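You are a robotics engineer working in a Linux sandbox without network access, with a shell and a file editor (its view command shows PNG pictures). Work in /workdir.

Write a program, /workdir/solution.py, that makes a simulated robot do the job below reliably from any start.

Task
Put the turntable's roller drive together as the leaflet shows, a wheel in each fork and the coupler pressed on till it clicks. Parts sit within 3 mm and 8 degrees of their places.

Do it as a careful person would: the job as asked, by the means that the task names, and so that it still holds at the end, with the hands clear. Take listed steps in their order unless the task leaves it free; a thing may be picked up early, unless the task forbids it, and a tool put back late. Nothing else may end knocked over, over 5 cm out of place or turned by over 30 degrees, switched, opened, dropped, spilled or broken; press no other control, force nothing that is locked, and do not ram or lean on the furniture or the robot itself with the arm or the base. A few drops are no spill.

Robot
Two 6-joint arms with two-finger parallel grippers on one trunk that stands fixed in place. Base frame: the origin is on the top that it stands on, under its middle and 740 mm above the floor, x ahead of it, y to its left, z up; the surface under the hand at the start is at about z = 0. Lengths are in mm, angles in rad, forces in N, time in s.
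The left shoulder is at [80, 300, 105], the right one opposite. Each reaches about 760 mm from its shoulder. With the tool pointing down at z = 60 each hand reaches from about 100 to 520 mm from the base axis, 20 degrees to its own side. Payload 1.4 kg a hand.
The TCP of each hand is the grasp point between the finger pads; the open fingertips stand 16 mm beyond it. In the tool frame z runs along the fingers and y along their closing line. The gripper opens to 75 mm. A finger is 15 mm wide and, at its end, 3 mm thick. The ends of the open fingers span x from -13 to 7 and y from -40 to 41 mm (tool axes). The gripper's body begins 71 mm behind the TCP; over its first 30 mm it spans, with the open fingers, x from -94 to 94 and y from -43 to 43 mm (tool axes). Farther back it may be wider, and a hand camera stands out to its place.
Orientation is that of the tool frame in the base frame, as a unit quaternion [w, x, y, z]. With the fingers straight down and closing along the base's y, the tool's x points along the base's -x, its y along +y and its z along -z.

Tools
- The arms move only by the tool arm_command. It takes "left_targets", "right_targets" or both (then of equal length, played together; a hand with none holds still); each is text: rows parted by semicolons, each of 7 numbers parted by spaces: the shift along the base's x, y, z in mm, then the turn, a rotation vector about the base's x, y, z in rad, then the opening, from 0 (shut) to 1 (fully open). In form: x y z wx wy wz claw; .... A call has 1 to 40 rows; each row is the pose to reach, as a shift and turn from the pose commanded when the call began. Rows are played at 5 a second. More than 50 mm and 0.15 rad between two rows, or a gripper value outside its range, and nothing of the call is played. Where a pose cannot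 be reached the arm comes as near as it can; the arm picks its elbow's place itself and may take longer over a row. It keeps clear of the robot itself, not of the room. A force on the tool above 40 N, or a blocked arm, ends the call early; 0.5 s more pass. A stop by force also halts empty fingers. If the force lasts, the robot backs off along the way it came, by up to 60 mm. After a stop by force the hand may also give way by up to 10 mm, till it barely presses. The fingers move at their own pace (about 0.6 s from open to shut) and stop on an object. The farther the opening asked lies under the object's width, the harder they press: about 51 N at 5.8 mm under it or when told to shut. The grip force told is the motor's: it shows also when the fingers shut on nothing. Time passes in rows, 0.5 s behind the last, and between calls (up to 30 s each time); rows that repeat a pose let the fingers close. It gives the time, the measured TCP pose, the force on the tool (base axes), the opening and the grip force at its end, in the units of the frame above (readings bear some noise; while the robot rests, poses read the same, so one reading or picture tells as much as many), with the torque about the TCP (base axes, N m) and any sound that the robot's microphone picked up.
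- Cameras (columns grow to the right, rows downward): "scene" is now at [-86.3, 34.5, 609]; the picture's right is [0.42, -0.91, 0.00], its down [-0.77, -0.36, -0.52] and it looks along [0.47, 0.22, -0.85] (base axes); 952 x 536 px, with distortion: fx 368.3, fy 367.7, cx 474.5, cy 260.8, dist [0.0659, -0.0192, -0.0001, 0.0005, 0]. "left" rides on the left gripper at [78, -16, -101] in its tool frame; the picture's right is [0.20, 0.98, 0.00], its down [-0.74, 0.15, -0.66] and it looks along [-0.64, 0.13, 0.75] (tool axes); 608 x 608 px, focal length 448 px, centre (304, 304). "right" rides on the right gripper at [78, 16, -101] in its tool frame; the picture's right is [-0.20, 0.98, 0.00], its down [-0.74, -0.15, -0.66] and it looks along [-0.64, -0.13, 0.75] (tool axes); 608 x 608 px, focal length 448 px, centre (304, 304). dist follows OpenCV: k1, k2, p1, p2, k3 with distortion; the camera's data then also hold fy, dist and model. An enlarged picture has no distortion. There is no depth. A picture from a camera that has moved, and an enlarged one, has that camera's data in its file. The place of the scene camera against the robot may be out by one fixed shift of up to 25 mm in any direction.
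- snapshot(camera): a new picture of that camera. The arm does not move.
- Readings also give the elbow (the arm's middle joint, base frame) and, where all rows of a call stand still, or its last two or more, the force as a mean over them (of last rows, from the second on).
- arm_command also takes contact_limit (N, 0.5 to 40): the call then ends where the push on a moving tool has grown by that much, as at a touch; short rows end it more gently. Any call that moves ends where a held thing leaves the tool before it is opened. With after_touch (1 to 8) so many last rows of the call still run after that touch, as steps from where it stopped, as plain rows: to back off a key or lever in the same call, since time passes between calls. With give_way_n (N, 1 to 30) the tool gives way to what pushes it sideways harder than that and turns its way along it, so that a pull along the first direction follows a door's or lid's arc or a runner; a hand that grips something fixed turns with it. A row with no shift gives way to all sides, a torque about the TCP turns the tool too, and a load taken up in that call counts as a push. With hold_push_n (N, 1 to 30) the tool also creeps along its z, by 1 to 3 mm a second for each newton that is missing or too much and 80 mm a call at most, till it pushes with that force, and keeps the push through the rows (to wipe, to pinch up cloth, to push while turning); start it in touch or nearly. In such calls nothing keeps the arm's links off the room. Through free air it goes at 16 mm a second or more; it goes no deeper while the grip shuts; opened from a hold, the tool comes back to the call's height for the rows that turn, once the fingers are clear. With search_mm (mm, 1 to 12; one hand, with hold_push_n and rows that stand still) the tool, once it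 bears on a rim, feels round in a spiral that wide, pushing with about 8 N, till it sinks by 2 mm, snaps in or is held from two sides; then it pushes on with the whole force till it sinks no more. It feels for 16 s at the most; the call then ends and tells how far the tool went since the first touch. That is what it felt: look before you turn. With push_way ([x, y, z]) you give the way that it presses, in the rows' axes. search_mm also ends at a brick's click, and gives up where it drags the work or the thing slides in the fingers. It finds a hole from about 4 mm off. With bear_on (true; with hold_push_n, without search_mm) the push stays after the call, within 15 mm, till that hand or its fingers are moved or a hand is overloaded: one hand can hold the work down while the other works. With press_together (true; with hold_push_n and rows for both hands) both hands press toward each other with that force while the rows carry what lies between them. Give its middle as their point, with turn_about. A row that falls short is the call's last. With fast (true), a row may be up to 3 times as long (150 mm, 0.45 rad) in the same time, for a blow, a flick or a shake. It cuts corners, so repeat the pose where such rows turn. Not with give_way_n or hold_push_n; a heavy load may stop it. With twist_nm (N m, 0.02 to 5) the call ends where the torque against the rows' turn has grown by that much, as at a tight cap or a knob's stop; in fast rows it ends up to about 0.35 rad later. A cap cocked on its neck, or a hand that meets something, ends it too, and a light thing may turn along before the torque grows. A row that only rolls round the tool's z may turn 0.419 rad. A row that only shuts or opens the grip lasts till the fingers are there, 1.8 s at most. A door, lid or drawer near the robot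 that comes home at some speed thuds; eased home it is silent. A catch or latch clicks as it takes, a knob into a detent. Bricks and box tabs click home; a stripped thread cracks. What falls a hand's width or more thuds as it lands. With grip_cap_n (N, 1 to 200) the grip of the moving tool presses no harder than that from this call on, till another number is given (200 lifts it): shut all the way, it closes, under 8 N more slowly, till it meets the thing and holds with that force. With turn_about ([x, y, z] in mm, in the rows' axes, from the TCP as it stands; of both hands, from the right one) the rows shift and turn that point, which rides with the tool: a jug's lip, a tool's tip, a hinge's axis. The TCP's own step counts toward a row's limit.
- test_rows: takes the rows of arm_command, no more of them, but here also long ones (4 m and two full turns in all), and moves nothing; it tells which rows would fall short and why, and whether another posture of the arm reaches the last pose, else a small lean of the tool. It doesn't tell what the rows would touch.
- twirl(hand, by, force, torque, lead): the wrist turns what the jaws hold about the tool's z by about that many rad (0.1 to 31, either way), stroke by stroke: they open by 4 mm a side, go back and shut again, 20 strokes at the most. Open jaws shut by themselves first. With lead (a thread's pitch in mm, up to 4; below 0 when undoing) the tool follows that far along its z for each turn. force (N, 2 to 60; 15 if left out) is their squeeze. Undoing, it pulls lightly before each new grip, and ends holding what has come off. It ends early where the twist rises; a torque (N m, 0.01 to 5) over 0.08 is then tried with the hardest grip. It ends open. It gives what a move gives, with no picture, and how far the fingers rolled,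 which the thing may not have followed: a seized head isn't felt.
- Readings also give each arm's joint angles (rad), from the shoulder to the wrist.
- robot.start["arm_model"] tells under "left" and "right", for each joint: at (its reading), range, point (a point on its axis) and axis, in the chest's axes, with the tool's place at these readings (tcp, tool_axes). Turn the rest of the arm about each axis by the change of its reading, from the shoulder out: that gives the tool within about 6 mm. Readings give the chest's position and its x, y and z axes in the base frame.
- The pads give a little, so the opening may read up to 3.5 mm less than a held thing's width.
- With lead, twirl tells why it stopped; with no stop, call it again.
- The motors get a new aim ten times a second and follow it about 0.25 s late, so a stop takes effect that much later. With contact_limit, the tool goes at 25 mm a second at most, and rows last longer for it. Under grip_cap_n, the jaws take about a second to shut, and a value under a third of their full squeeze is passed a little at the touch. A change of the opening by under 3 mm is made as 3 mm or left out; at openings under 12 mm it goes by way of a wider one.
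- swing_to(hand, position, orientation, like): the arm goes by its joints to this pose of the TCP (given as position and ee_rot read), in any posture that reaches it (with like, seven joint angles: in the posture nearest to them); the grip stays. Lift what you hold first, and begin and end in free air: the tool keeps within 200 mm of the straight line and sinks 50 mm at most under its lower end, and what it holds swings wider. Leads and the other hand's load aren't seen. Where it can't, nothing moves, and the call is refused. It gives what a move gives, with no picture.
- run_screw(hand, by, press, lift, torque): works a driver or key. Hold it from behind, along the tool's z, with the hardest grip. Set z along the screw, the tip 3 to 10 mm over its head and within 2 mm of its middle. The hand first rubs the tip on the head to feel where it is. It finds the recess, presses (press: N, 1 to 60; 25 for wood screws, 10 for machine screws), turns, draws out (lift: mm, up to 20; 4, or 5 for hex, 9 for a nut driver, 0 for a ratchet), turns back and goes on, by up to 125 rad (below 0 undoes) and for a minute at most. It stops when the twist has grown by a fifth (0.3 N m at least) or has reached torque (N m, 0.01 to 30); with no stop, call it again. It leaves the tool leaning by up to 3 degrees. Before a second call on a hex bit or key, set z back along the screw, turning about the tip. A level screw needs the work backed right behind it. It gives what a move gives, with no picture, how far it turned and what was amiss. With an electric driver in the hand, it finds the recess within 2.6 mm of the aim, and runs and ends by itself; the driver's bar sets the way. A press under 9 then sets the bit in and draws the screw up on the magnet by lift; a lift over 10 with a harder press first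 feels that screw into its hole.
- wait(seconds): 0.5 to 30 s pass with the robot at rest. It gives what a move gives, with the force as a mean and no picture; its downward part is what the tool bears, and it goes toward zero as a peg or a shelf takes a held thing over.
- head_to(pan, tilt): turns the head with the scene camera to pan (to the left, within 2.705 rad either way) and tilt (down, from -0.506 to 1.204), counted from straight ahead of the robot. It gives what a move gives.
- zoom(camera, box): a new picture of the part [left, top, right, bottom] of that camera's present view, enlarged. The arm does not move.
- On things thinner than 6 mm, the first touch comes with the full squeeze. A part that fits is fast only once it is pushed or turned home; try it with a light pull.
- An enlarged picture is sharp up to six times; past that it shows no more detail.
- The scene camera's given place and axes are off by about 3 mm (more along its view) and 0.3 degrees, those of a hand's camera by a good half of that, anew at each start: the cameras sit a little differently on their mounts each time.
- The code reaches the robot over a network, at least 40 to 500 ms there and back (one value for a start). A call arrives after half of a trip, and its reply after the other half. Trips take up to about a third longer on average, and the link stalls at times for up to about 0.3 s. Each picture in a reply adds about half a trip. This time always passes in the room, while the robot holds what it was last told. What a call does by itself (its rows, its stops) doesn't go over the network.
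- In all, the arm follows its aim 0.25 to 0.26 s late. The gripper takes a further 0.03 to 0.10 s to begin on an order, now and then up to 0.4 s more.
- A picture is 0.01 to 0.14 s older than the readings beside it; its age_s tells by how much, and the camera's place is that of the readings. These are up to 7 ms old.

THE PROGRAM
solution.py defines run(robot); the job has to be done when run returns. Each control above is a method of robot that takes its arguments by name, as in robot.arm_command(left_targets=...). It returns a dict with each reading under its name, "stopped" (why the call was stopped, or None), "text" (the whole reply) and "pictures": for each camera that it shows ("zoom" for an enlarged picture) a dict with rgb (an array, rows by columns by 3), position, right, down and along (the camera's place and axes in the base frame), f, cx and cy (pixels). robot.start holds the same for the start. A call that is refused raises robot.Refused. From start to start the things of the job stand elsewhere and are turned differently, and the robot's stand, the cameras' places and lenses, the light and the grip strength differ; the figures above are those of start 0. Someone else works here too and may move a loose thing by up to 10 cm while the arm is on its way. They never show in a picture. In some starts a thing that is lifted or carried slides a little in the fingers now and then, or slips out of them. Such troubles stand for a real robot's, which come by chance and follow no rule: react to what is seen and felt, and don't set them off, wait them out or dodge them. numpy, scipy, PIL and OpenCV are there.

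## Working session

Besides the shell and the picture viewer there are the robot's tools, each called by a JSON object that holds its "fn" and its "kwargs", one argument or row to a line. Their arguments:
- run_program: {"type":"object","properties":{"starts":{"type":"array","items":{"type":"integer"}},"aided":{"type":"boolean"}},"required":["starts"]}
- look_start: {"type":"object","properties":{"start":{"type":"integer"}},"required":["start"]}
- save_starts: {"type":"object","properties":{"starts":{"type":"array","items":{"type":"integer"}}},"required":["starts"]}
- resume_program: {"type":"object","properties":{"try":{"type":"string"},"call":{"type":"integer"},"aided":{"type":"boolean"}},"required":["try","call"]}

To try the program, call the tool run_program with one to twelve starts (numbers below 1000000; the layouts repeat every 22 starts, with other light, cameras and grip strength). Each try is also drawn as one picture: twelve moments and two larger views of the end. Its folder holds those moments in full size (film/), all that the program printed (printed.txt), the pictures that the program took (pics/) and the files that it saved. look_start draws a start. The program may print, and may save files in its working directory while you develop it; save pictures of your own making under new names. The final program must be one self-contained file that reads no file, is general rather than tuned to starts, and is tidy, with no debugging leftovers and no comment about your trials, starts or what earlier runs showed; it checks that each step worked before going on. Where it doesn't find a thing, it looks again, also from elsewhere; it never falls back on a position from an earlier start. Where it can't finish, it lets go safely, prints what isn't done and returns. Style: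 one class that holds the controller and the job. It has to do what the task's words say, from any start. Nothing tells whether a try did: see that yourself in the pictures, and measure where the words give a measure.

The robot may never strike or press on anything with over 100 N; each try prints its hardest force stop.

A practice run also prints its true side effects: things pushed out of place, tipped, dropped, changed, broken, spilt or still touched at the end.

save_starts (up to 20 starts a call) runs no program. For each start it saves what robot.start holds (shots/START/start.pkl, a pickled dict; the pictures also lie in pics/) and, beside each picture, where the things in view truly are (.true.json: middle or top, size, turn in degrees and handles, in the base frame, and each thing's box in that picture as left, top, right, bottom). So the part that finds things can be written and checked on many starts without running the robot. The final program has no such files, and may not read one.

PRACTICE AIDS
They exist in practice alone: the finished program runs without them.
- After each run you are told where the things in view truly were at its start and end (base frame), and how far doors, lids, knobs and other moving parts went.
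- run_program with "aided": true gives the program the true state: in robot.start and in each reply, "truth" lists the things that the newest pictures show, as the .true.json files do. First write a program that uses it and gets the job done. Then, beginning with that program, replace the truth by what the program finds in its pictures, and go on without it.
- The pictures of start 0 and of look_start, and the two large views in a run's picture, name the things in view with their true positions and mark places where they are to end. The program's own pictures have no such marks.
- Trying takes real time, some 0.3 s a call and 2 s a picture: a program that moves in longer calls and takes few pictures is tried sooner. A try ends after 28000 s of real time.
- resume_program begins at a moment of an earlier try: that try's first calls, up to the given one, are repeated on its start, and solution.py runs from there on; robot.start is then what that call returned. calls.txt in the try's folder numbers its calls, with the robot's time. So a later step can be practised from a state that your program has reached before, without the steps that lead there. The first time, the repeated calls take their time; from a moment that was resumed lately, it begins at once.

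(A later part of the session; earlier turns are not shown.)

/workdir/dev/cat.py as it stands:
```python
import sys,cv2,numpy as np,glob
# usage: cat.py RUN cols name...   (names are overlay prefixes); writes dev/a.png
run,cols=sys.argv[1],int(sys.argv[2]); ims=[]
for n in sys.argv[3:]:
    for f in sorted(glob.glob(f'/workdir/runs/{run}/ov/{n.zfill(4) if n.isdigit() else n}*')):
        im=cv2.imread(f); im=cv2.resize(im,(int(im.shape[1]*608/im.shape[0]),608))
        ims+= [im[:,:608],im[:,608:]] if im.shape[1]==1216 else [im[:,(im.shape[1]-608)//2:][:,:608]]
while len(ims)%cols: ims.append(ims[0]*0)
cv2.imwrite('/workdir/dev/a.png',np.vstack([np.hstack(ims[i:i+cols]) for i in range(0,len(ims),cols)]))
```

```bash
cd /workdir; cat src/f_job.py
```

```text
    # ------------------------------------------------------------ handling

    def seats(self, kind, number):
        """The poses that a part may end in."""
        if kind is WHEEL:
            return self.plinth @ self.guide @ FORKS[number] @ kind.likeness
        return self.plinth @ (shift(z=13) if kind is GUIDE else shift(z=23) @ turn("z", -90)) @ kind.likeness

    def grasps(self, arm, kind, pose, seats):
        """Ways to grasp a part: the tool's poses, and what each costs apart from getting there."""
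        twists = turn("z", np.arange(-45, 46, 15) if kind is WHEEL else [0])
        holds = pairs(pairs(turn(kind.axis, np.arange(0, 360, 10)), twists), turn("y", np.arange(-180, 180, 7.5)))
        tools = pose @ holds @ DOWN @ inv(PINCH)
        tools = tools[(lean(tools) < 48) & (np.abs(tools[:, 2, 1]) < 0.37)]
        tips = carry(tools, finger_points(kind.width + 12))[..., 2].min(1)
        lift = (underside(kind, pose) + kind.tip_floor - tips).clip(0)
        tools, lift = shift(z=lift[lift < 5]) @ tools[lift < 5], lift[lift < 5]
        skews = skew(kind, inv(tools) @ pose)
        onward = np.full(len(tools), 50.0)
        if arm is self.main and skews.min(initial=90) < MOST_SKEW:
            square = skews < MOST_SKEW
            costs = self.rate(arm, pairs(seats, inv(pose) @ tools[square]), kind.width)[0]
            onward[square] = np.minimum(costs.reshape(len(seats), -1).min(0), 50)
        return tools, 3 * lift + skews ** 2 / 20 + 40 * np.abs(tools[:, 2, 1]) + onward

    def bother(self, arm, kind, pose, seats):
        """The cost of the arm's best grasp of a part."""
        tools, costs = self.grasps(arm, kind, pose, seats)
        return (costs + self.rate(arm, tools, kind.width + 12)[0]).min(initial=np.inf)

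    def descend(self, arm, aim, stages):
        """Comes down toward the tool pose that `aim` measures anew after each move, and returns that pose.

        A stage is a height over the pose and the leeway allowed there."""
        goal = aim()
        for height, leeway in stages:
            for attempt in range(10):
                if miss_of(arm, shift(z=height) @ goal, leeway) < 1 + attempt / 8:
                    break
                self.reach(arm, shift(z=height) @ goal, leeway)
                goal = aim()
            else:
                raise RuntimeError("the hand does not come to its mark")
        return goal

    def settle(self, arm, kind, pose):
        """Puts a part's measured pose into its usual form, and learns from it if it lies plainly on the table."""
        if kind is WHEEL:
            pose = squared(pose, (0, 0, 1))
        if angle(pose[2, 2]) < 9 and abs(underside(kind, pose)) < 20:
            pose = self.learn(arm, pose, underside(kind, pose), kind.spread) @ pose
        return pose

    def pick(self, arm, kind, pose, seats):
        """Grasps the part that was seen at that pose, and lifts it."""
        if not arm.calibrated:
            self.calibrate(arm)
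        self.grip(arm, kind.width + 13)
        for stay in (0, 8, 20, 60, 500):
            pose = shift(z=max(0, -underside(kind, pose))) @ pose
            tools, costs = self.grasps(arm, kind, pose, seats)
            change = np.abs(solve(arm, shift(z=HOVER) @ tools)[0] - posture_of(arm))
            best = self.visit(arm, tools, extra=costs + 2 * change[:, 5] + stay * (change.max(1) > 0.2))
            if stay and change[best].max() <= 0.2:
                break
            view = self.picture(arm)
            pose = self.spot(kind, view, arm, near=pose[:3, 3])
            if pose is None:
                raise RuntimeError(f"the {kind.name} is no longer where it was seen")
            pose = self.settle(arm, kind, pose)
        else:
            raise RuntimeError(f"the hand does not come over the {kind.name}")
        hold = inv(pose) @ tools[best]

        def aim():
            nonlocal pose
            view.camera = tool_of(arm) @ arm.eye
            pose, support = fit([self.close_up(view, arm, pose[:3, 3], kind.reach + 10)], kind, pose, 3, 2)
            if support < kind.enough - 0.08:
                raise RuntimeError(f"the {kind.name} is no longer where it was seen")
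            pose = self.settle(arm, kind, pose)
            return pose @ hold

        self.descend(arm, aim, ((22, (4, 4, 5)), (0, (1.8, 2.5, 1.3))))
        held = inv(tool_of(arm)) @ pose
        self.grip(arm, 0, grip_cap_n=kind.squeeze)
        if abs(arm.width - kind.width + 1) > 4:
            raise RuntimeError(f"the fingers did not close on the {kind.name}")
        arm.load = Record(kind=kind, held=shift(y=-held[1, 3]) @ held)
        self.rise(arm, 42)
        self.see_load(arm, view)

    def see_load(self, arm, view):
        """Measures how the part now lies in the fingers; returns the enlarged view of it."""
        kind, tool = arm.load.kind, tool_of(arm)
        view.camera = tool @ arm.eye
        pose = tool @ arm.load.held
        close = self.close_up(view, arm, pose[:3, 3], kind.reach + 12)
        best = fit([close], kind, pose, 0.5, 0.7, reach=0.6)
        if best[1] < 0.9:
            wider = fit([close], kind, pose, (2, 0.3, 2) if kind is WHEEL else 2, 3, reach=2)
            best = wider if wider[1] > best[1] + 0.04 else best
        if best[1] < 0.7:
            turns = pairs(turn("y", [-20, 0, 20]), turn("z", [-15, 0, 15] if kind is WHEEL else [0]))
            trials = tool @ pairs(shift(*block((-4, 0, 4), (0,), (-3, 0, 3, 6)).T) @ PINCH, turns)
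            trials = match(close, kind, trials @ inv(PINCH) @ arm.load.held, 0, 2)[:5]
            wider = max((fit([close], kind, trial, 3, 8) for trial in trials), key=lambda r: r[1])
            best = wider if wider[1] > best[1] + 0.04 else best
        if best[1] < kind.enough - 0.1:
            raise RuntimeError(f"the {kind.name} is not to be made out in the fingers")
        arm.load.held = inv(tool) @ best[0]
        if kind is WHEEL:
            arm.load.held = squared(arm.load.held, (0, 0, -1))
        return close

    def release(self, arm):
        """Opens the fingers a little and rises clear."""
        opening, arm.load = arm.load.kind.width + 10, None
        self.grip(arm, opening)
        self.rise(arm, 48)

    def set_down(self, arm):
        """Stands the held part, as upright as the arm allows, on a bare spot that suits the main arm."""
        kind = arm.load.kind
        room, spots = room_in(bare_table(self.survey(0.3)))[::10, ::10], TABLE_GRID[::10, ::10]
        fuss = (np.abs(norm(spots[..., :2] - self.main.points[0, :2], axis=-1) - 330) / 6
                + norm(spots[..., :2] - tool_of(arm)[:2, 3], axis=-1) / 15 + (kind.reach + 70 - room).clip(0) / 2)
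        order = np.argsort(np.where(room > kind.reach + 25, fuss, np.inf), axis=None)[:25]
        spots, fuss = spots.reshape(-1, 3)[order], fuss.ravel()[order]
        poses = pairs(shift(*spots.T) @ shift(z=-underside(kind, np.eye(4))), turn("z", np.arange(0, 360, 30)))
        onward = self.rate(self.main, poses @ DOWN @ inv(PINCH), kind.width + 12)[0].reshape(len(spots), -1)
        onward = np.minimum(onward, np.roll(onward, 6, 1)) if kind is WHEEL else np.tile(onward.min(1)[:, None], 12)
        tools = poses @ inv(arm.load.held)
        tools = shift(z=(2 - carry(tools, finger_points(kind.width))[..., 2].min(1)).clip(0)) @ tools
        goal = tools[self.visit(arm, tools, 40, (onward + fuss[:, None]).ravel())]
        self.reach(arm, shift(z=10) @ goal, (3, 3, 3))
        self.follow(arm, solve(arm, shift(z=[-3]) @ goal, posture_of(arm)[None])[0], pace=4)
        self.release(arm)

    def fetch(self, kind, seats):
        """Ends with a part of that kind held squarely in the main hand, by way of the table if need be."""
        for _ in range(5):
            pose = self.find(kind)
            if kind is WHEEL:
                pose = squared(pose, (0, 0, 1))
            self.park(next(arm for arm in self.arms if arm is not self.main))
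            arm = min(self.arms, key=lambda arm: self.bother(arm, kind, pose, seats) + 20 * (arm is not self.main))
            if arm is not self.main:
                self.park(self.main)
            self.pick(arm, kind, pose, seats)
            if arm is self.main and skew(kind, arm.load.held) < MOST_SKEW:
                return
            self.set_down(arm)
            self.park(arm)
        raise RuntimeError(f"the {kind.name} does not come squarely into the hand")

    def see_guide(self, views, forks):
        """Measures how the guide, with wheels in these forks, lies in the dish, where it may have turned."""
        whole = Record(skin=[("brown", solids_of(GUIDE) + placed(FORKS[forks], solids_of(WHEEL)[:1]))])

        def measure(guess):
            return fit(views, whole, guess, (1.5, 1.5, 0.001), (0.001, 0.001, 3), reach=4)

        pose, support = measure(self.plinth @ self.guide)
        if support < 0.7:
            trials = match(views[0], whole, self.plinth @ self.guide @ turn("z", np.arange(-57, 60, 3)), 0, 2)
            pose, support = max([(pose, support)] + [measure(trial) for trial in trials[:2]], key=lambda r: r[1])
        if support < 0.42 or norm((pose - self.plinth)[:2, 3]) > 4:
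            self.seated.discard((GUIDE.name, 0))
            raise RuntimeError("the roller guide is not where it was put")
        self.guide = inv(self.plinth) @ pose

    def insert(self, kind, number):
        """Brings the held part to its seat and lets go of it there."""
        arm, self.unsure = self.main, True
        which = self.visit(arm, self.seats(kind, number) @ inv(arm.load.held))

        def aim():
            view = self.see_plinth(arm)
            close = self.see_load(arm, view)
            if kind is WHEEL:
                views = [without(part, solids_of(kind), tool_of(arm) @ arm.load.held) for part in (view, close)]
                self.see_guide(views, self.filled())
            return self.seats(kind, number)[which] @ inv(arm.load.held)

        brink = kind.stages[-1][0]
        for x, y in ((0, 0), (0, 0), (0.8, 0), (-0.8, 0), (0, 0.8), (0, -0.8)):
            goal = self.descend(arm, lambda: aim() @ shift(x, y), kind.stages[-1:] if x or y else kind.stages)
            if self.sinks(arm, goal, brink - 8, 2.5) and self.sinks(arm, goal, 0, 3.5):
                if kind is WHEEL:
                    self.square_guide(arm, goal)
                if kind is not COUPLER or self.press(arm, goal):
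                    return self.release(arm)
            self.follow(arm, [self.posture_for(arm, shift(z=brink + 1) @ goal)])
        raise RuntimeError(f"the {kind.name} does not go into its place")

    def sinks(self, arm, goal, height, leeway):
        """Eases the hand down to a height over the goal, and tells whether it got there."""
        self.ease(arm, shift(z=height) @ goal)
        return (tool_of(arm) - goal)[2, 3] < height + leeway

    def square_guide(self, arm, goal):
        """Turns a guide that has strayed back to its place, by the wheel that is still held in its fork."""
        if abs(heading(self.guide)) > 2.5:
            back = turn("z", -np.clip(heading(self.guide), -12, 12))
            self.ease(arm, self.plinth @ back @ inv(self.plinth) @ goal)
            self.guide = back @ self.guide

    def press(self, arm, goal):
        """Pushes the coupler down, a little harder each time, then takes the push off; tells whether it clicked."""
        self.clicked = False
        postures = solve(arm, shift(z=-np.arange(0, 70, 1.5)) @ goal, np.tile(posture_of(arm), (47, 1)))[0]
        for row in range(2, len(postures), 2):
            self.drive(arm, postures[row - 1:row + 1])
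            if self.clicked or arm.push > MOST_PUSH:
                break
        self.drive(arm, postures[row::-2])
        return self.clicked

    def check(self, kind, number):
        """Tells, by a look from where the hand is, whether the guide or a wheel sits in its place."""
        arm = self.main
        view = self.see_plinth(arm)
        if kind is WHEEL:
            self.see_guide([view], sorted({*self.filled(), number}))
        seat = self.seats(kind, number)[0]
        close = self.close_up(view, arm, seat[:3, 3], kind.reach + 15)
        pose, support = fit([close], kind, seat, (0.5, 0.2, 3) if kind is WHEEL else 2, 3)
        off = inv(seat) @ pose
        self.seated.discard((kind.name, number))
        if support < 0.42 or norm(off[:3, 3] + (0, 0, 0.7)) > 2.6 or max(skew(kind, DOWN @ off), abs(heading(off))) > 7:
            return False
        if kind is GUIDE:
            self.guide = shift(z=13) @ turn("z", heading(off))
        self.seated.add((kind.name, number))
        return True

    def inspect(self, kind, number):
        """Tells whether the guide or a wheel sits in its place, with a second look from the side if need be."""
        turns = np.arange(0, 360, 15)
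        for aside in (0, 90):
            tools = shift(z=60) @ self.seats(kind, number)[0] @ turn("z", turns) @ DOWN @ inv(PINCH)
            self.visit(self.main, tools, 0, np.abs((turns - aside + 90) % 180 - 90))
            if self.check(kind, number):
                return True
        return False

    def withdraw(self):
        """Raises the hands from wherever they were stopped. A coupler that has clicked home stays there."""
        for arm in self.arms:
            if arm.load and arm.load.kind is COUPLER and self.clicked:
                self.release(arm)
            if tool_of(arm)[2, 3] < 100:
                self.rise(arm, min(50, 110 - tool_of(arm)[2, 3]))

    def empty_hands(self):
        for arm in self.arms:
            if arm.load:
                self.set_down(arm)

    # ------------------------------------------------------------ the job

    def filled(self):
        return [number for number in range(3) if (WHEEL.name, number) in self.seated]

    def undone(self):
        return [(kind, number) for kind, number in STEPS
                if not (self.clicked if kind is COUPLER else (kind.name, number) in self.seated)]

    def next_step(self):
        """Fits the next part or, when all are on, looks the wheels over once more; tells whether the job is done."""
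        self.withdraw()
        if self.plinth is None:
            self.find_plinth()
        self.empty_hands()
        if not self.undone():
            return all(self.inspect(WHEEL, number) for number in range(3))
        kind, number = self.undone()[0]
        if kind is COUPLER or not (self.unsure and self.inspect(kind, number)):
            self.unsure = False
            self.fetch(kind, self.seats(kind, number))
            self.insert(kind, number)
            if kind is not COUPLER and not self.check(kind, number):
                raise RuntimeError(f"the {kind.name} does not sit in its place")
        self.unsure = False
        return False

    def run(self):
        troubles = (RuntimeError, self.robot.Refused)
        for arm in self.arms:
            with suppress(*troubles):
                self.park(arm, np.degrees(-arm.reading[0]) * np.sign(arm.points[0, 1]))
        for _ in range(20):
            try:
                if self.next_step():
                    break
                self.setback = False
                for arm in self.arms:
                    arm.shunned = arm.shunned[:0]
            except troubles as trouble:
                print(f"Trying again, as {trouble}.")
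                self.setback = True
        for step in (self.withdraw, self.empty_hands, lambda: self.park(self.main)):
            with suppress(*troubles):
                step()
        for kind, number in self.undone():
            print(f"Not done: the {kind.name} {number + 1} is not in its place.")


def run(robot):
    Assembler(robot).run()
```

```bash
cd /workdir; ls dev; cat dev/mk.sh dev/env dev/ed.py dev/sum.sh dev/lg.sh; cat dev/hooks.py 2>/dev/null || cat src/h*
```

```text
__pycache__
a.png
b.png
cat.py
col.py
deck.py
deck2.py
drift.py
ed.py
env
fing.py
fric.py
geo.py
geo2.py
geo3.py
hooks.py
j.py
job.py
kin.py
lg.sh
lib0.py
mk.sh
off.py
rep.py
ring3.pkl
s0.png
s1.png
scn.py
sheet0.png
sheet1.png
shift.py
src_022
sum.sh
t_br.py
t_c2.py
t_c3.py
t_c4.py
t_chk.py
t_col.py
t_cou.py
t_new.py
t_plan.py
t_pr.py
t_pr2.py
t_pr3.py
t_pr4.py
t_pr5.py
t_rt.py
t_scene.py
tab.py
tau.py
vis.py
w.png
#!/bin/bash
# builds dev/job.py from the parts; with "dev" adds the logging hooks to solution.py
cd /workdir; cat src/[a-f]_*.py > dev/job.py
if [ "$1" = dev ]; then cat dev/job.py dev/hooks.py > solution.py; elif [ "$1" = final ]; then cp dev/job.py solution.py; fi
def sub(f,a,b):
    f={'a':'src/a_geometry.py','b':'src/b_vision.py','c':'src/c_arms.py','d':'src/d_control.py','e':'src/e_seeing.py','f':'src/f_job.py','h':'dev/hooks.py'}.get(f,f)
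    f='/workdir/'+f; s=open(f).read(); assert s.count(a)==1,(f,a,s.count(a)); open(f,'w').write(s.replace(a,b))
def cut(f,a,b,new):
    """replace from the start of a up to (not including) b"""
    f={'a':'src/a_geometry.py','b':'src/b_vision.py','c':'src/c_arms.py','d':'src/d_control.py','e':'src/e_seeing.py','f':'src/f_job.py','h':'dev/hooks.py'}.get(f,f)
    f='/workdir/'+f; s=open(f).read(); assert s.count(a)==1,(f,a,s.count(a)); i=s.index(a); j=s.index(b,i+len(a)) if b else len(s); open(f,'w').write(s[:i]+new+s[j:])
#!/bin/bash
# sum.sh NNN : short summary of each try of that run
for d in /workdir/runs/$1_*; do echo "== $(basename $d)"; grep -E "TROUBLE|NOT ALLOWED|REFUSED|REPLY|SINKS.*False|PRESSED False|Error|END|set_down|pick right.*XXX" $d/log.txt | grep -v "heard: snap" | cut -c1-170; echo "   seated: $(grep -c SEATED $d/log.txt) looks: $(grep -c look_at $d/log.txt) eases: $(grep -c ' ease ' $d/log.txt) last: $(grep TRUTH $d/log.txt | tail -1 | cut -c1-200)"; done
#!/bin/bash
# lg.sh RUN from to [grep -v pattern]
awk -v a=$2 -v b=$3 '{n=substr($1,2)+0; if (n>=a && n<=b) print}' /workdir/runs/$1/log.txt | grep -Ev "${4:-TRUTH}" | sed 's/  */ /g; s/\[ /[/g; s/ \]/]/g' | cut -c1-160


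# ======== development hooks (not part of the final program)
import os, time, traceback, pickle
np.set_printoptions(precision=2, suppress=True, linewidth=220)
LOG = open('log.txt', 'w', buffering=1); os.makedirs('ov', exist_ok=True)
STATE = Record(n=0, t=0, call=0, pic=0, truth=None, t0=time.time())
MAXTROUBLE = 5
def log(*a): print('[%d %.0fs]' % (STATE.call, STATE.t), *a, file=LOG)
def pz(T): return '%s h%.1f t%s' % (T[:3, 3], heading(T), np.degrees(T[:2, 2]))
_fit, _make_view = fit, make_view
def make_view(picture, camera, white):
    v = _make_view(picture, camera, white); v.call = STATE.call; j = STATE.job
    CAMS[v.call] = dict(camera=camera, white=white, plinth=j.plinth, guide=j.guide, leaflet=j.leaflet, arms={a.side: (tool_of(a), a.width, a.load and (a.load.kind.name, a.load.held)) for a in j.arms})
    return v
CAMS = {}
def overlay(views, kind, pose, tag):
    ims = []
    for v in views:
        im = np.ascontiguousarray(np.clip((v.rgb[..., ::-1] / 255.) ** .7 * 290, 0, 255).astype('uint8'))
        im[v.hidden > 0] = im[v.hidden > 0] * .8 + (40, 0, 0)
        for tone, pts, _ in outline(v, kind, pose, 3):
            for u in project(v, carry(pose, pts)): cv2.circle(im, tuple(np.int32(u * 16)), 10, (0, 255, 0), -1, cv2.LINE_AA, 4)
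        cv2.putText(im, tag, (5, 20), 0, .6, (0, 255, 255), 2); ims.append(im)
    cv2.imwrite('ov/%04d_%s.jpg' % (views[-1].call, getattr(kind, 'name', 'whole').split()[-1]), np.hstack(ims))
BEST = {}
def fit(views, kind, pose, *a, **k):
    out = _fit(views, kind, pose, *a, **k); name = getattr(kind, 'name', 'whole')
    key = (views[-1].call, name)
    if out[1] > BEST.get(key, -1):
        BEST[key] = out[1]; overlay(views, kind, out[0], '%d %s %.2f' % (key[0], name, out[1]))
        d = difference(out[0], pose)
        if out[1] > .25: log('   fit', name, '%.2f' % out[1], pz(out[0]), 'moved', d[:3], np.degrees(d[3:]))
    return out
class Spy:
    def __init__(s, r): s.r = r; s.start = r.start; s.Refused = r.Refused
    def __getattr__(s, name):
        def call(**k):
            STATE.call += 1
            try: r = getattr(s.r, name)(**k)
            except s.Refused as e: log('REFUSED', name, e); raise
            STATE.t = r.get('time_s', STATE.t)
            if r.get('truth'):
                STATE.truth = r['truth']; th = r['truth']['things'] if isinstance(r['truth'], dict) else r['truth']
                txt = ' '.join('%s%s%d/%d' % (t['name'].split()[-1][:3], [int(x) for x in t['centre']], t['yaw'], t['tilt']) for t in th if t['name'] not in ('leaflet', 'wheel rest'))
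                if name == 'snapshot': log('   TRUTH', txt)
            extra = [l for l in r['text'].split('\n') if l and not l.startswith(('time_s', 'left_', 'right_', 'chest', 'head pan', 'left joints', 'right joints'))] if name not in ('snapshot', 'zoom') and name != 'test_rows' else []
            if extra or r.get('stopped'): log('   REPLY', name, r.get('stopped'), extra)
            STATE.last = r if 'time_s' in r else getattr(STATE, 'last', None)
            return r
        return call
def wrap(name, show=None):
    f = getattr(Assembler, name)
    def g(self, *a, **k):
        if not show: log(name, *[getattr(x, 'side', None) or getattr(x, 'name', None) or (x if np.isscalar(x) else '') for x in a])
        try: r = f(self, *a, **k)
        except RuntimeError as e:
            if not getattr(e, 'seen', 0):
                log('!! TROUBLE in', name, e); e.seen = 1; STATE.n += name != 'look_at'
                if STATE.n > MAXTROUBLE: raise KeyboardInterrupt
            raise
        if show: show(self, r, *a, **k)
        return r
    setattr(Assembler, name, g)
for n in ('park', 'find_plinth', 'find', 'pick', 'release', 'set_down', 'fetch', 'insert', 'press', 'calibrate', 'descend', 'withdraw', 'look_at', 'check', 'inspect'): wrap(n)
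wrap('allowed', lambda self, r, arm, p: r == len(p) or log('   NOT ALLOWED', r, len(p), p[r]))
def show_ease(self, r, arm, goal):
    log('   ease', arm.side[0], 'err', (inv(goal @ PINCH) @ tool_of(arm) @ PINCH)[:3, 3] * [1, 1, -1], 'dq', (-r * 1e3).round(0), 'trim', (arm.trim * 1e3).round(0), 'F', STATE.last[arm.side + '_wrist_force'])
wrap('ease', show_ease)
def show_follow(self, r, arm, postures, pace=30):
    d = difference(tool_of(arm) @ PINCH, tool_of(arm, np.array(postures[-1])) @ PINCH)
    log('   follow', arm.side[0], (tool_of(arm) @ PINCH)[:3, 3], 'err', d[:3], 'dq', ((posture_of(arm) - postures[-1]) * 1e3).round(0), 'F', STATE.last[arm.side + '_wrist_force'], 'w', arm.width)
wrap('follow', show_follow)
wrap('grip', lambda self, r, arm, o, **k: log('grip', arm.side, o, '->', arm.width, STATE.last[arm.side + '_gripper_force']))
wrap('visit', lambda self, r, arm, tools, *a, **k: log('   visit', arm.side, 'lean %.0f' % lean(tools[r]), 'q', posture_of(arm)))
wrap('bother', lambda self, r, arm, *a: log('   bother', arm.side, '%.1f' % r))
def peek(self, tag):
    if self.robot.start.get('truth'): log('PEEK', tag); self.robot.snapshot(camera=self.main.side)
_grip = Assembler.grip
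def grip(self, arm, opening, **k):
    if opening == 32: peek(self, 'before release')
    _grip(self, arm, opening, **k)
    if opening == 32: peek(self, 'opened')
Assembler.grip = grip
wrap('see_load', lambda self, r, arm, view: log('   held', arm.load.held[:3, 3], np.degrees(difference(arm.load.held @ DOWN, np.eye(4))[3:]), 'skew %.1f' % skew(arm.load.kind, arm.load.held)))
wrap('see_plinth', lambda self, r, arm, **k: log('   bias', np.degrees(arm.bias), 'plinth', pz(self.plinth)))
wrap('check', lambda self, r, kind, n: log('SEATED' if r else 'TROUBLE NOT SEATED', kind.name, n, 'guide h%.1f' % heading(self.guide)))
wrap('press', lambda self, r, arm, goal: log('PRESSED', r, 'F', arm.push))
wrap('sinks', lambda self, r, arm, goal, h, l: (log('SINKS', h, r, '%.1f' % (tool_of(arm) - goal)[2, 3]), peek(self, 'sunk')))
_descend = Assembler.descend
def descend(self, arm, aim, stages):
    def aim2():
        g = aim(); log('   AIM', (inv(g @ PINCH) @ tool_of(arm) @ PINCH)[:3, 3] * [1, 1, -1], np.degrees(difference(tool_of(arm), g)[3:])); return g
    return _descend(self, arm, aim2, stages)
Assembler.descend = descend
def run(robot):
    job = Assembler(Spy(robot)); STATE.job = job
    try: job.run()
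    except KeyboardInterrupt: print('dev stop')
    except Exception: log(traceback.format_exc()); raise
    finally:
        pickle.dump(CAMS, open('cams.pkl', 'wb')); log('END real %.0f s, cpu %.0f' % (time.time() - STATE.t0, time.process_time()))
```

```bash
cd /workdir; ls runs | tail -30; dev/sum.sh 024 | cut -c1-200 | head -80
```

```text
022_start1
022_start10
022_start14
022_start15
022_start16
022_start17
022_start18
022_start19
022_start2
022_start20
022_start21
022_start8
023_start0
023_start1
023_start2
023_start3
023_start4
023_start5
024_start1
024_start10
024_start15
024_start18
024_start2
024_start21
024_start3
024_start4
024_start43
024_start6
024_start7
024_start8
== 024_start1
[192 292s]    NOT ALLOWED 18 28 [-1.01  0.22  1.57  1.35  1.57  1.31]
[193 292s]    NOT ALLOWED 25 28 [-1.07  0.25  1.53  1.37  1.57  1.55]
[216 335s]    NOT ALLOWED 29 35 [-0.97 -0.03  2.37  1.06  1.57 -0.02]
[226 346s]    REPLY arm_command None ["left hand out of reach, approached as far as the arm can: row 2 (row 2: the arm would meet the robot's body; short by 7.0 mm and 0.
[227 348s] !! TROUBLE in follow the left arm was stopped: out of reach
[233 355s]    NOT ALLOWED 28 35 [-1.11 -0.07  2.31  1.2   1.45 -0.2 ]
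[243 367s]    REPLY arm_command None ["left hand out of reach, approached as far as the arm can: row 2 (row 2: the arm would meet the robot's body; short by 4.0 mm and 0.
[244 369s] !! TROUBLE in follow the left arm was stopped: out of reach
[250 375s]    NOT ALLOWED 29 35 [-0.97 -0.03  2.38  1.06  1.57 -0.01]
[251 375s]    NOT ALLOWED 29 35 [-1.23  0.05  2.34  1.12  1.32 -0.36]
[256 379s]    NOT ALLOWED 32 35 [-0.84 -0.03  2.39  1.07  1.7   0.17]
[263 389s]    NOT ALLOWED 1 13 [-0.69 -0.14  2.45  1.04  1.84  0.33]
[265 391s]    REPLY arm_command None ["left hand out of reach, approached as far as the arm can: row 2 (row 2: the arm would meet the robot's body; short by 3.0 mm and 0.
[266 393s] !! TROUBLE in ease the left arm was stopped: out of reach
[272 399s]    NOT ALLOWED 28 35 [-1.11 -0.07  2.3   1.2   1.44 -0.19]
[286 417s] set_down left
[427 640s] END real 774 s, cpu 73
   seated: 7 looks: 4 eases: 24 last: [424 632s]    TRUTH pli[323, 360, 30]-80/0 gui[339, 362, 42]-83/0 whe[401, 370, 45]-173/5 whe[291, 286, 45]-113/0 whe[274, 424, 45]-53/1 cou[323, 360, 60]161/0
== 024_start10
[168 275s] set_down right
[297 482s] set_down right
[373 624s] END real 704 s, cpu 47
   seated: 7 looks: 2 eases: 26 last: [370 616s]    TRUTH pli[302, -223, 30]140/0 gui[312, -210, 42]-38/0 whe[222, -212, 45]172/10 whe[350, -160, 45]-128/18 whe[332, -297, 45]113/36 cou[302, -223, 60]
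== 024_start15
[44 65s] !! TROUBLE in pick the roller guide is no longer where it was seen
[311 441s] END real 629 s, cpu 47
   seated: 7 looks: 2 eases: 23 last: [308 434s]    TRUTH pli[278, 327, 30]-88/0 gui[270, 341, 42]31/0 whe[240, 258, 45]61/0 whe[238, 396, 45]-59/0 cou[278, 327, 60]-88/0
== 024_start18
[55 63s]    REPLY arm_command stopped in row 14 (left hand): the held thing left the tool; the commanded pose is now the measured one ['stopped in row 14 (left hand): the
[56 65s] !! TROUBLE in follow the roller guide slipped out of the fingers
[61 72s] TROUBLE NOT SEATED roller guide 0 guide h0.0
[65 78s] TROUBLE NOT SEATED roller guide 0 guide h0.0
[196 217s]    NOT ALLOWED 20 35 [ 1.62 -0.48  2.4   0.84  1.41 -0.12]
[197 217s]    NOT ALLOWED 28 35 [ 1.62 -0.46  2.49  0.73  1.41 -0.39]
[210 230s]    REPLY arm_command None ["left hand out of reach, approached as far as the arm can: row 1 (row 1: the arm would meet the robot's body; short by 13.0 mm and 0
[211 232s] !! TROUBLE in follow the left arm was stopped: out of reach
[212 232s] REFUSED swing_to it found no way there; nothing moved
[213 233s] set_down left
[217 240s]    REPLY arm_command stopped in row 24 (left hand): the held thing left the tool; the commanded pose is now the measured one ['stopped in row 24 (left hand): t
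[218 242s] !! TROUBLE in follow the wheel slipped out of the fingers
[239 261s] set_down left
[241 262s] !! TROUBLE in visit the left arm has no clear posture for its next step
[242 264s] set_down left
[244 265s] !! TROUBLE in visit the left arm has no clear posture for its next step
[244 265s] set_down left
[246 266s] !! TROUBLE in visit the left arm has no clear posture for its next step
[246 266s] END real 463 s, cpu 59
   seated: 4 looks: 4 eases: 10 last: [246 266s]    TRUTH pli[263, 278, 30]-106/0 gui[251, 267, 42]134/0 whe[103, -68, 94]-78/123 cou[196, 67, 9]93/0
== 024_start2
[240 338s]    NOT ALLOWED 29 35 [-1.07 -0.05  2.4   1.02  1.67 -0.34]
[303 428s] END real 572 s, cpu 35
   seated: 7 looks: 3 eases: 23 last: [300 421s]    TRUTH pli[265, -218, 30]73/0 gui[253, -229, 42]135/0 whe[245, -140, 45]-76/0 whe[208, -273, 45]45/0 whe[342, -239, 45]164/0 cou[265, -218, 60]-109/0
== 024_start21
[144 161s]    NOT ALLOWED 28 35 [ 1.36 -0.11  2.29  1.17  1.62  0.71]
[145 161s]    NOT ALLOWED 28 35 [ 1.19 -0.09  2.31  1.15  1.44  0.5 ]
[146 161s]    NOT ALLOWED 28 35 [ 1.54 -0.07  2.25  1.23  1.8   0.9 ]
[147 161s]    NOT ALLOWED 27 35 [ 1.06 -0.19  2.29  1.22  1.31  0.35]
[148 161s]    NOT ALLOWED 28 35 [ 1.29 -0.    2.24  1.22  1.56  0.65]
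[149 161s]    NOT ALLOWED 28 35 [ 1.63 -0.15  2.3   1.21  1.88  0.98]
[150 161s]    NOT ALLOWED 28 35 [1.46 0.01 2.21 1.26 1.72 0.84]
[151 161s]    NOT ALLOWED 28 35 [1.14 0.04 2.25 1.2  1.4  0.44]
[152 161s]    NOT ALLOWED 28 35 [ 1.32 -0.18  2.33  1.11  1.52  0.39]
[153 161s]    NOT ALLOWED 28 35 [1.38 0.1  2.16 1.3  1.65 0.78]
[154 161s]    NOT ALLOWED 27 35 [ 1.19 -0.31  2.32  1.17  1.39  0.25]
[155 161s]    NOT ALLOWED 28 35 [ 1.49 -0.18  2.32  1.13  1.69  0.56]
[156 161s]    NOT ALLOWED 28 35 [ 0.93 -0.03  2.34  1.15  1.16  0.12]
[157 161s]    NOT ALLOWED 28 35 [1.11 0.17 2.19 1.26 1.36 0.39]
[158 161s]    NOT ALLOWED 28 35 [1.32 0.2  2.12 1.35 1.59 0.73]
[159 161s]    NOT ALLOWED 28 35 [ 1.04 -0.01  2.3   1.17  1.28  0.29]
[160 161s]    NOT ALLOWED 27 35 [ 1.04 -0.22  2.3   1.2   1.22  0.05]
[161 161s]    NOT ALLOWED 28 35 [1.24 0.11 2.19 1.27 1.5  0.59]
[162 161s]    NOT ALLOWED 28 35 [ 1.62 -0.16  2.3   1.24  1.9   1.23]
[163 161s]    NOT ALLOWED 28 35 [0.93 0.12 2.27 1.22 1.14 0.07]
[164 161s]    NOT ALLOWED 28 35 [ 1.43 -0.06  2.26  1.18  1.64  0.52]
[165 161s]    NOT ALLOWED 28 35 [1.19 0.22 2.13 1.32 1.45 0.54]
[166 161s]    NOT ALLOWED 28 35 [ 1.41 -0.06  2.25  1.26  1.72  1.05]
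[167 161s]    NOT ALLOWED 28 35 [ 1.17 -0.13  2.33  1.11  1.36  0.2 ]
[168 161s]    NOT ALLOWED 28 35 [1.08 0.3  2.13 1.32 1.33 0.34]
[169 161s]    NOT ALLOWED 28 35 [1.02 0.13 2.23 1.23 1.25 0.23]
```

```bash
cd /workdir; grep -n -E "held|pick|insert|SINKS|grip|TROUBLE" runs/024_start8/log.txt | cut -c1-170 | head -120
```

```text
39:[35 45s] pick left roller guide  
40:[36 48s] grip left 52.9 -> 53.0 0.0
57:[50 64s] grip left 0 -> 39.0 22.7
60:[52 65s]    held [ 1.13  0.05 13.54] [-0.33  0.16  0.27] skew 0.4
61:[52 65s] insert roller guide 0
69:[56 73s]    held [ 1.14  0.04 13.52] [-0.35  0.15  0.25] skew 0.4
76:[59 75s]    held [ 1.14  0.05 13.51] [-0.32  0.16  0.26] skew 0.4
83:[62 77s]    held [ 1.15  0.05 13.51] [-0.32  0.15  0.25] skew 0.4
86:[64 82s] SINKS 11 True 10.5
90:[67 89s] SINKS 0 True 0.1
94:[69 90s] grip left 49.9 -> 50.0 0.0
115:[77 94s] pick left wheel  
116:[78 99s] grip left 35 -> 35.5 0.1
132:[90 113s] grip left 0 -> 21.0 22.9
135:[92 114s]    held [-0.08  0.13  8.2 ] [-0.01 -7.66 -0.1 ] skew 7.7
136:[92 114s] insert wheel 0
144:[97 125s]    held [-0.08  0.13  8.22] [-0.   -7.76 -0.07] skew 7.8
152:[100 127s]    held [0.01 0.12 8.09] [-0.01 -7.7  -0.16] skew 7.7
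161:[105 132s]    held [0.03 0.12 8.07] [-0.01 -7.67 -0.19] skew 7.7
169:[109 137s]    held [0.04 0.11 8.05] [-0.01 -7.73 -0.12] skew 7.7
173:[111 143s] SINKS 8.5 True 8.5
177:[114 148s] SINKS 0 False 4.2
186:[118 150s]    held [0.04 0.11 8.05] [-0.01 -7.7  -0.09] skew 7.7
195:[121 152s]    held [-0.02  0.11  8.16] [ 0.  -7.4  0. ] skew 7.4
204:[126 157s]    held [0.03 0.1  8.06] [-0.   -7.73 -0.04] skew 7.7
208:[128 163s] SINKS 8.5 True 8.7
212:[131 169s] SINKS 0 False 4.4
221:[135 170s]    held [0.03 0.11 8.06] [-0.   -7.72 -0.04] skew 7.7
229:[139 175s]    held [0.06 0.11 8.03] [-0.01 -7.67 -0.13] skew 7.7
237:[143 180s]    held [0.04 0.11 8.06] [-0.01 -7.71 -0.08] skew 7.7
241:[145 185s] SINKS 8.5 True 8.6
245:[148 191s] SINKS 0 False 4.1
254:[152 192s]    held [0.03 0.12 8.06] [-0.01 -7.7  -0.09] skew 7.7
262:[156 197s]    held [0.05 0.12 8.03] [-0.01 -7.68 -0.08] skew 7.7
270:[160 202s]    held [0.05 0.11 8.04] [-0.   -7.71 -0.05] skew 7.7
274:[162 208s] SINKS 8.5 True 8.4
278:[165 213s] SINKS 0 False 4.3
287:[169 215s]    held [0.05 0.11 8.04] [-0.   -7.72 -0.04] skew 7.7
291:[171 221s] SINKS 8.5 True 8.4
295:[174 226s] SINKS 0 False 3.9
304:[178 228s]    held [0.05 0.12 8.04] [-0.01 -7.71 -0.1 ] skew 7.7
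308:[180 234s] SINKS 8.5 True 8.4
312:[183 240s] SINKS 0 False 3.7
316:[185 241s] !! TROUBLE in insert the wheel does not go into its place
328:[194 256s] grip left 32 -> 32.0 0.0
340:[200 264s] TROUBLE NOT SEATED wheel 0 guide h3.2
348:[204 270s] TROUBLE NOT SEATED wheel 0 guide h3.1
364:[208 270s] pick left wheel  
365:[209 276s] grip left 35 -> 35.0 0.1
382:[223 294s] grip left 0 -> 20.8 22.5
385:[225 295s]    held [ 1.54  0.14 12.11] [-0.    0.13  0.01] skew 0.1
386:[225 295s] insert wheel 0
394:[229 302s]    held [ 1.41  0.17 12.34] [-0.   -0.01 -0.02] skew 0.0
402:[232 304s]    held [ 1.48  0.16 12.24] [-0.    0.12  0.01] skew 0.1
411:[237 309s]    held [ 1.55  0.18 12.12] [ 0.    0.23 -0.29] skew 0.6
415:[239 315s] SINKS 8.5 True 7.4
419:[242 320s] SINKS 0 True -0.3
426:[247 327s] grip left 32 -> 31.8 0.0
447:[256 330s] pick left wheel  
448:[257 335s] grip left 35 -> 34.8 0.0
465:[269 351s] grip left 0 -> 21.0 23.3
468:[271 353s]    held [-0.01  0.09 11.06] [ -1.67   0.02 178.45] skew 3.3
469:[271 353s] insert wheel 1
477:[276 365s]    held [-0.08  0.11 11.18] [ -2.07   0.02 178.61] skew 3.1
485:[279 367s]    held [-0.18  0.15 11.34] [ -2.02   0.03 178.49] skew 3.3
494:[284 372s]    held [-0.21  0.16 11.41] [ -1.84   0.02 178.53] skew 3.2
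502:[288 377s]    held [-0.24  0.15 11.49] [ -1.28   0.01 178.65] skew 2.8
506:[290 383s] SINKS 8.5 True 7.9
510:[293 388s] SINKS 0 True 1.0
516:[296 390s] grip left 32 -> 32.0 0.2
541:[305 394s] pick left wheel  
542:[306 398s] grip left 35 -> 35.0 0.0
551:[313 403s] !! TROUBLE in pick the wheel is no longer where it was seen
574:[324 412s] pick left wheel  
575:[325 416s] grip left 35 -> 35.0 0.2
599:[345 440s] grip left 0 -> 21.0 22.9
602:[347 442s]    held [-0.01  0.18 11.39] [  -2.21   -0.03 -178.46] skew 3.4
603:[347 442s] insert wheel 2
611:[351 448s]    held [ 0.06  0.16 11.29] [  -2.05   -0.03 -178.43] skew 3.4
619:[354 450s]    held [ 0.05  0.15 11.32] [  -2.29   -0.03 -178.43] skew 3.4
628:[359 456s]    held [ 0.03  0.17 11.34] [  -2.25   -0.03 -178.65] skew 3.0
636:[363 460s]    held [ 0.05  0.18 11.33] [  -2.33   -0.03 -178.75] skew 2.9
640:[365 466s] SINKS 8.5 True 9.0
644:[368 472s] SINKS 0 True 0.6
651:[373 478s] grip left 32 -> 32.0 0.1
672:[380 482s] pick left coupler  
673:[381 485s] grip left 47 -> 47.0 0.0
691:[393 501s] grip left 0 -> 32.5 41.0
694:[395 503s]    held [ 1.24  0.13 11.57] [-0.28 -0.87 59.63] skew 0.9
695:[395 503s] insert coupler 0
703:[400 515s]    held [ 1.46  0.08 11.21] [ 0.25 -0.04 60.21] skew 0.2
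711:[403 517s]    held [ 1.45  0.05 11.19] [ 0.28  0.15 60.  ] skew 0.3
720:[408 522s]    held [ 1.38  0.02 11.3 ] [ 0.03  0.1  59.94] skew 0.1
727:[412 527s]    held [ 1.39  0.04 11.3 ] [ 0.07  0.09 60.02] skew 0.1
730:[414 533s] SINKS 4.5 True 4.7
734:[417 537s] SINKS 0 True 1.7
741:[426 548s] grip left 44 -> 43.5 0.1
```

```bash
cd /workdir; dev/lg.sh 024_start8 76 118 'xxx' | cut -c1-210; . dev/env; python dev/cat.py 024_start8 4 87 88 92 113 2>&1 | tail -3; ls runs/024_start8/ov | sed -n 20,45p
```

```text
[77 94s] fit wheel 0.92 [120.13 -5.89 6.08] h11.9 t[1.18 -1.15] moved [0.41 -0.26 -0.23] [1.06 1.26 -8.12]
[77 94s] fit wheel 0.93 [120.37 -5.9 5.4] h12.0 t[-1.76 12.63] moved [4.1 -0.54 -10.29] [-12.59 -2.65 -7.84]
[77 94s] fit wheel 0.94 [120.34 -5.95 5.56] h11.7 t[1. -0.78] moved [-1.1 -0.17 3.95] [0.71 1.05 -8.27]
[77 94s] park right
[77 94s] bother left 13.5
[77 94s] bother right 74.6
[77 94s] pick left wheel 
[78 99s] grip left 35 -> 35.5 0.1
[80 105s] follow l [118.45 -6.65 61.97] err [0.14 -0.88 0.9] dq [1. -1. -3. -1. -1. -4.] F [-0.3, 1.4, 0.5] w 35.5
[80 105s] visit left lean 8 q [1.16 0.21 1.84 1.12 1.43 1.36]
[81 105s] TRUTH pli[241, 236, 30]177/0 gui[257, 236, 42]-92/0 whe[83, 94, 11]-25/0 whe[122, -3, 11]12/0 whe[330, 0, 11]-1/0 cou[-41, 96, 9]-141/0
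[82 105s] fit wheel 0.95 [117.35 -5.92 13.62] h13.0 t[-0.63 4.04] moved [0.83 -0.3 -2.08] [-4. -0.87 -6.95]
[84 107s] follow l [117.28 -4.55 60.97] err [-0.32 1.65 -1.71] dq [1. 5. 1. 4. 3. -3.] F [0.9, -0.9, -0.9] w 35.5
[84 107s] visit left lean 8 q [1.17 0.21 1.84 1.13 1.44 1.39]
[84 107s] descend left 
[85 107s] fit wheel 0.97 [117.94 -5.19 13.] h12.9 t[1.14 -4.3] moved [0.34 1. 0.32] [4.26 0.83 -0.1]
[85 107s] AIM [6.88 0.78 47.48] [0.64 0.2 -0.14]
[86 109s] follow l [117.4 -5.58 33.79] err [-0.59 -0.5 -0.43] dq [2. 1. 0. -2. -1. 2.] F [0.2, 0.2, 1.2] w 35.5
[87 109s] fit wheel 0.98 [118.05 -5.52 11.75] h13.0 t[0.22 0.3] moved [0.06 -0.44 -0.47] [-0.39 0.05 0.14]
[87 109s] AIM [3.62 0.09 21.75] [0.14 -0.06 -0.16]
[88 111s] follow l [118.06 -5.25 10.48] err [0.01 0.17 -0.98] dq [-1. -0. 5. -6. -1. 0.] F [0.0, 0.4, 1.1] w 35.5
[89 111s] fit wheel 0.94 [118.84 -5.1 11.69] h13.2 t[0.35 -0.5] moved [0.8 0.32 0.24] [0.52 0.06 0.19]
[89 111s] AIM [0.63 0.04 -1.31] [-0.05 0.1 -0.12]
[90 113s] grip left 0 -> 21.0 22.9
[91 114s] follow l [116.33 -2.67 49.68] err [-0.88 1.4 -0.65] dq [2. 1. 1. 5. 2. -0.] F [-0.4, -0.1, -1.4] w 21.0
[92 114s] fit wheel 0.96 [117.32 -2.36 52.86] h13.1 t[0.5 -0.85] moved [0.2 0.15 1.97] [0.16 -0.02 -0.03]
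[92 114s] held [-0.08 0.13 8.2] [-0.01 -7.66 -0.1] skew 7.7
[92 114s] insert wheel 0
[95 125s] follow l [310.94 233.72 91.26] err [-0.76 -0.85 -0.66] dq [4. 2. 1. 1. 0. 1.] F [-2.1, 0.1, -1.5] w 21.0
[95 125s] visit left lean 8 q [0.21 0.25 1.66 1.36 1.55 0.18]
[95 125s] descend left 
[96 125s] TRUTH pli[241, 236, 30]177/0 gui[257, 236, 42]-92/0 whe[83, 94, 11]-25/0 whe[320, 233, 97]-3/1 whe[330, 0, 11]-1/0 cou[-41, 96, 9]-141/0
[96 125s] fit plinth 0.90 [231.57 236.3 33.29] h-1.6 t[0.87 -0.39] moved [-1.22 -0.14 -0.82] [0.4 0.87 -0.23]
[96 125s] bias [-0.79 -0.17 0.48 1.2 -0.78 -0.13] plinth [234.71 237.3 33.88] h-2.4 t[0.15 -0.07]
[97 125s] fit wheel 0.95 [314.3 234.02 96.04] h-2.3 t[-0.57 0.3] moved [-0. -0. -0.02] [-0.03 -0.09 -0.03]
[97 125s] held [-0.08 0.13 8.22] [-0. -7.76 -0.07] skew 7.8
[97 125s] fit whole 0.90 [234.68 237.71 46.89] h-2.2 t[0.15 -0.07] moved [-0.06 0.42 0.] [0. -0. 0.15]
[97 125s] AIM [7.27 -0.64 50.84] [-0.35 -0.72 -0.08]
[98 127s] follow l [313.86 235.43 67.72] err [0.32 0.82 0.23] dq [-2. -3. 2. -2. 2. 1.] F [-0.3, -0.1, 1.0] w 21.0
[99 127s] TRUTH pli[241, 236, 30]177/0 gui[257, 236, 42]-92/0 whe[83, 94, 11]-25/0 whe[320, 233, 72]-3/1 whe[330, 0, 11]-1/0 cou[-41, 96, 9]-141/0
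[99 127s] fit plinth 0.92 [235.43 237.68 33.49] h-2.1 t[-0.07 -0.15] moved [0.73 0.37 -0.39] [0.08 -0.22 0.29]
[99 127s] bias [-0.71 -0.23 0.48 1.27 -0.85 -0.38] plinth [235.01 237.77 33.87] h-2.4 t[-0.03 -0.06]
[100 127s] fit wheel 0.91 [314.39 235.21 71.37] h-2.2 t[0.03 0.05] moved [-0.07 -0. 0.14] [-0.09 0.06 0.09]
[100 127s] held [0.01 0.12 8.09] [-0.01 -7.7 -0.16] skew 7.7
[100 127s] fit whole 0.85 [234.95 238.27 46.87] h-2.3 t[-0.03 -0.06] moved [0.01 0.09 0.] [0. 0. -0.06]
[100 127s] AIM [3.98 0.1 26.16] [-0. 0.05 0.03]
[101 129s] follow l [313.37 234.25 57.55] err [-0.53 -0.79 -0.54] dq [2. -4. 6. -6. -2. 0.] F [1.1, -0.3, -0.1] w 21.0
[103 132s] ease l err [0.63 0.6 -0.26] dq [-0. 0. 1. 1. 2. -3.] trim [-1. -2. 1. -0. -0. -2.] F [-0.9, -0.1, -0.7]
[104 132s] TRUTH pli[241, 236, 30]177/0 gui[257, 236, 42]-92/0 whe[83, 94, 11]-25/0 whe[321, 234, 62]-3/1 whe[330, 0, 11]-1/0 cou[-41, 96, 9]-141/0
[104 132s] fit plinth 0.91 [233.8 237.08 34.28] h-2.4 t[0.21 0.01] moved [-1.21 -0.69 0.41] [-0.07 0.24 -0.]
[104 132s] bias [-0.74 -0.23 0.45 1.18 -0.82 -0.32] plinth [234.48 236.99 34.09] h-2.3 t[0.08 0.01]
[105 132s] fit wheel 0.94 [314.82 235.77 61.26] h-2.3 t[-0. -0.35] moved [-0.02 0. 0.02] [0.17 0.02 0.03]
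[105 132s] held [0.03 0.12 8.07] [-0.01 -7.67 -0.19] skew 7.7
[105 132s] fit whole 0.84 [234.4 237.55 47.09] h-2.2 t[0.08 0.01] moved [-0.04 0.04 0.] [-0. -0. -0.03]
[105 132s] AIM [1.72 1.32 16.2] [0.18 -0.07 -0.1]
[107 137s] ease l err [0.4 -0.8 -0.06] dq [1. -3. 4. -3. -3. 2.] trim [-1. -2. -0. -1. -1. -0.] F [-0.2, 0.5, -0.6]
[108 137s] TRUTH pli[241, 236, 30]177/0 gui[257, 236, 42]-92/0 whe[83, 94, 11]-25/0 whe[320, 233, 62]-3/1 whe[330, 0, 11]-1/0 cou[-41, 96, 9]-141/0
[108 137s] fit plinth 0.93 [234.63 236.74 34.19] h-2.4 t[-0.05 0.04] moved [0.15 -0.25 0.1] [-0.03 -0.12 -0.03]
[108 137s] bias [-0.74 -0.2 0.47 1.17 -0.81 -0.31] plinth [234.54 236.83 34.05] h-2.4 t[-0.01 0.02]
[109 137s] fit wheel 0.91 [313.77 233.79 61.3] h-2.2 t[-0.05 0.02] moved [-0.01 -0.01 0.02] [0.15 -0.06 -0.06]
[109 137s] held [0.04 0.11 8.05] [-0.01 -7.73 -0.12] skew 7.7
[109 137s] fit whole 0.85 [234.43 237.36 47.05] h-2.2 t[-0.01 0.02] moved [-0.02 -0.03 0.] [-0. -0. 0.04]
[109 137s] AIM [2.7 -0.56 16.02] [-0.17 -0.04 -0.01]
[111 143s] ease l err [-0.15 0.23 -0.02] dq [-0. 2. -2. 2. 0. -2.] trim [-1. -1. -2. 1. 1. -1.] F [-1.1, -0.2, -0.5]
[111 143s] SINKS 8.5 True 8.5
[111 143s] PEEK sunk
[112 143s] TRUTH pli[241, 236, 30]177/0 gui[258, 236, 42]-92/0 whe[83, 94, 11]-25/0 whe[321, 234, 54]-3/1 whe[330, 0, 11]-1/0 cou[-41, 96, 9]-141/0
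[114 148s] ease l err [0.22 0.28 4.21] dq [-2. -7. -10. 13. -2. 0.] trim [-1. -1. -2. 1. 1. -1.] F [0.8, 0.0, 1.2]
[114 148s] SINKS 0 False 4.2
[114 148s] PEEK sunk
[115 148s] TRUTH pli[241, 236, 30]177/0 gui[257, 235, 42]-93/2 whe[83, 94, 11]-25/0 whe[321, 234, 50]-2/1 whe[330, 0, 11]-1/0 cou[-41, 96, 9]-141/0
[116 150s] follow l [314.08 234.25 57.65] err [0.69 0.02 -1.56] dq [-0. 9. -4. 0. 0. 0.] F [-1.1, 0.1, -1.0] w 21.0
[116 150s] descend left 
[117 150s] TRUTH pli[241, 236, 30]177/0 gui[257, 235, 42]-93/0 whe[83, 94, 11]-25/0 whe[321, 234, 61]-2/1 whe[330, 0, 11]-1/0 cou[-41, 96, 9]-141/0
[117 150s] fit plinth 0.90 [234.74 236.62 34.38] h-2.6 t[-0.1 -0.07] moved [0.2 -0.21 0.34] [0.09 -0.09 -0.25]
[117 150s] bias [-0.73 -0.14 0.5 1.15 -0.84 -0.35] plinth [234.58 236.56 34.1] h-2.7 t[-0.03 -0.04]
[118 150s] fit wheel 0.94 [314.9 234.21 60.62] h-2.2 t[0.4 -0.14] moved [-0. -0. -0.] [0.1 0.02 -0.03]
[118 150s] held [0.04 0.11 8.05] [-0.01 -7.7 -0.09] skew 7.7
[118 150s] fit whole 0.87 [234.25 236.52 47.1] h-3.1 t[-0.03 -0.04] moved [-0.22 -0.55 -0.] [0. 0. -0.57]
[118 150s] AIM [1.39 1.98 15.44] [-0.01 0.44 0.82]
0052_guide.jpg
0055_plinth.jpg
0056_guide.jpg
0058_plinth.jpg
0059_guide.jpg
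0061_plinth.jpg
0062_guide.jpg
0071_plinth.jpg
0072_guide.jpg
0075_wheel.jpg
0076_wheel.jpg
0077_wheel.jpg
0082_wheel.jpg
0085_wheel.jpg
0087_wheel.jpg
0089_wheel.jpg
0092_wheel.jpg
0096_plinth.jpg
0097_wheel.jpg
0097_whole.jpg
0099_plinth.jpg
0100_wheel.jpg
0100_whole.jpg
0104_plinth.jpg
0105_wheel.jpg
0105_whole.jpg
```

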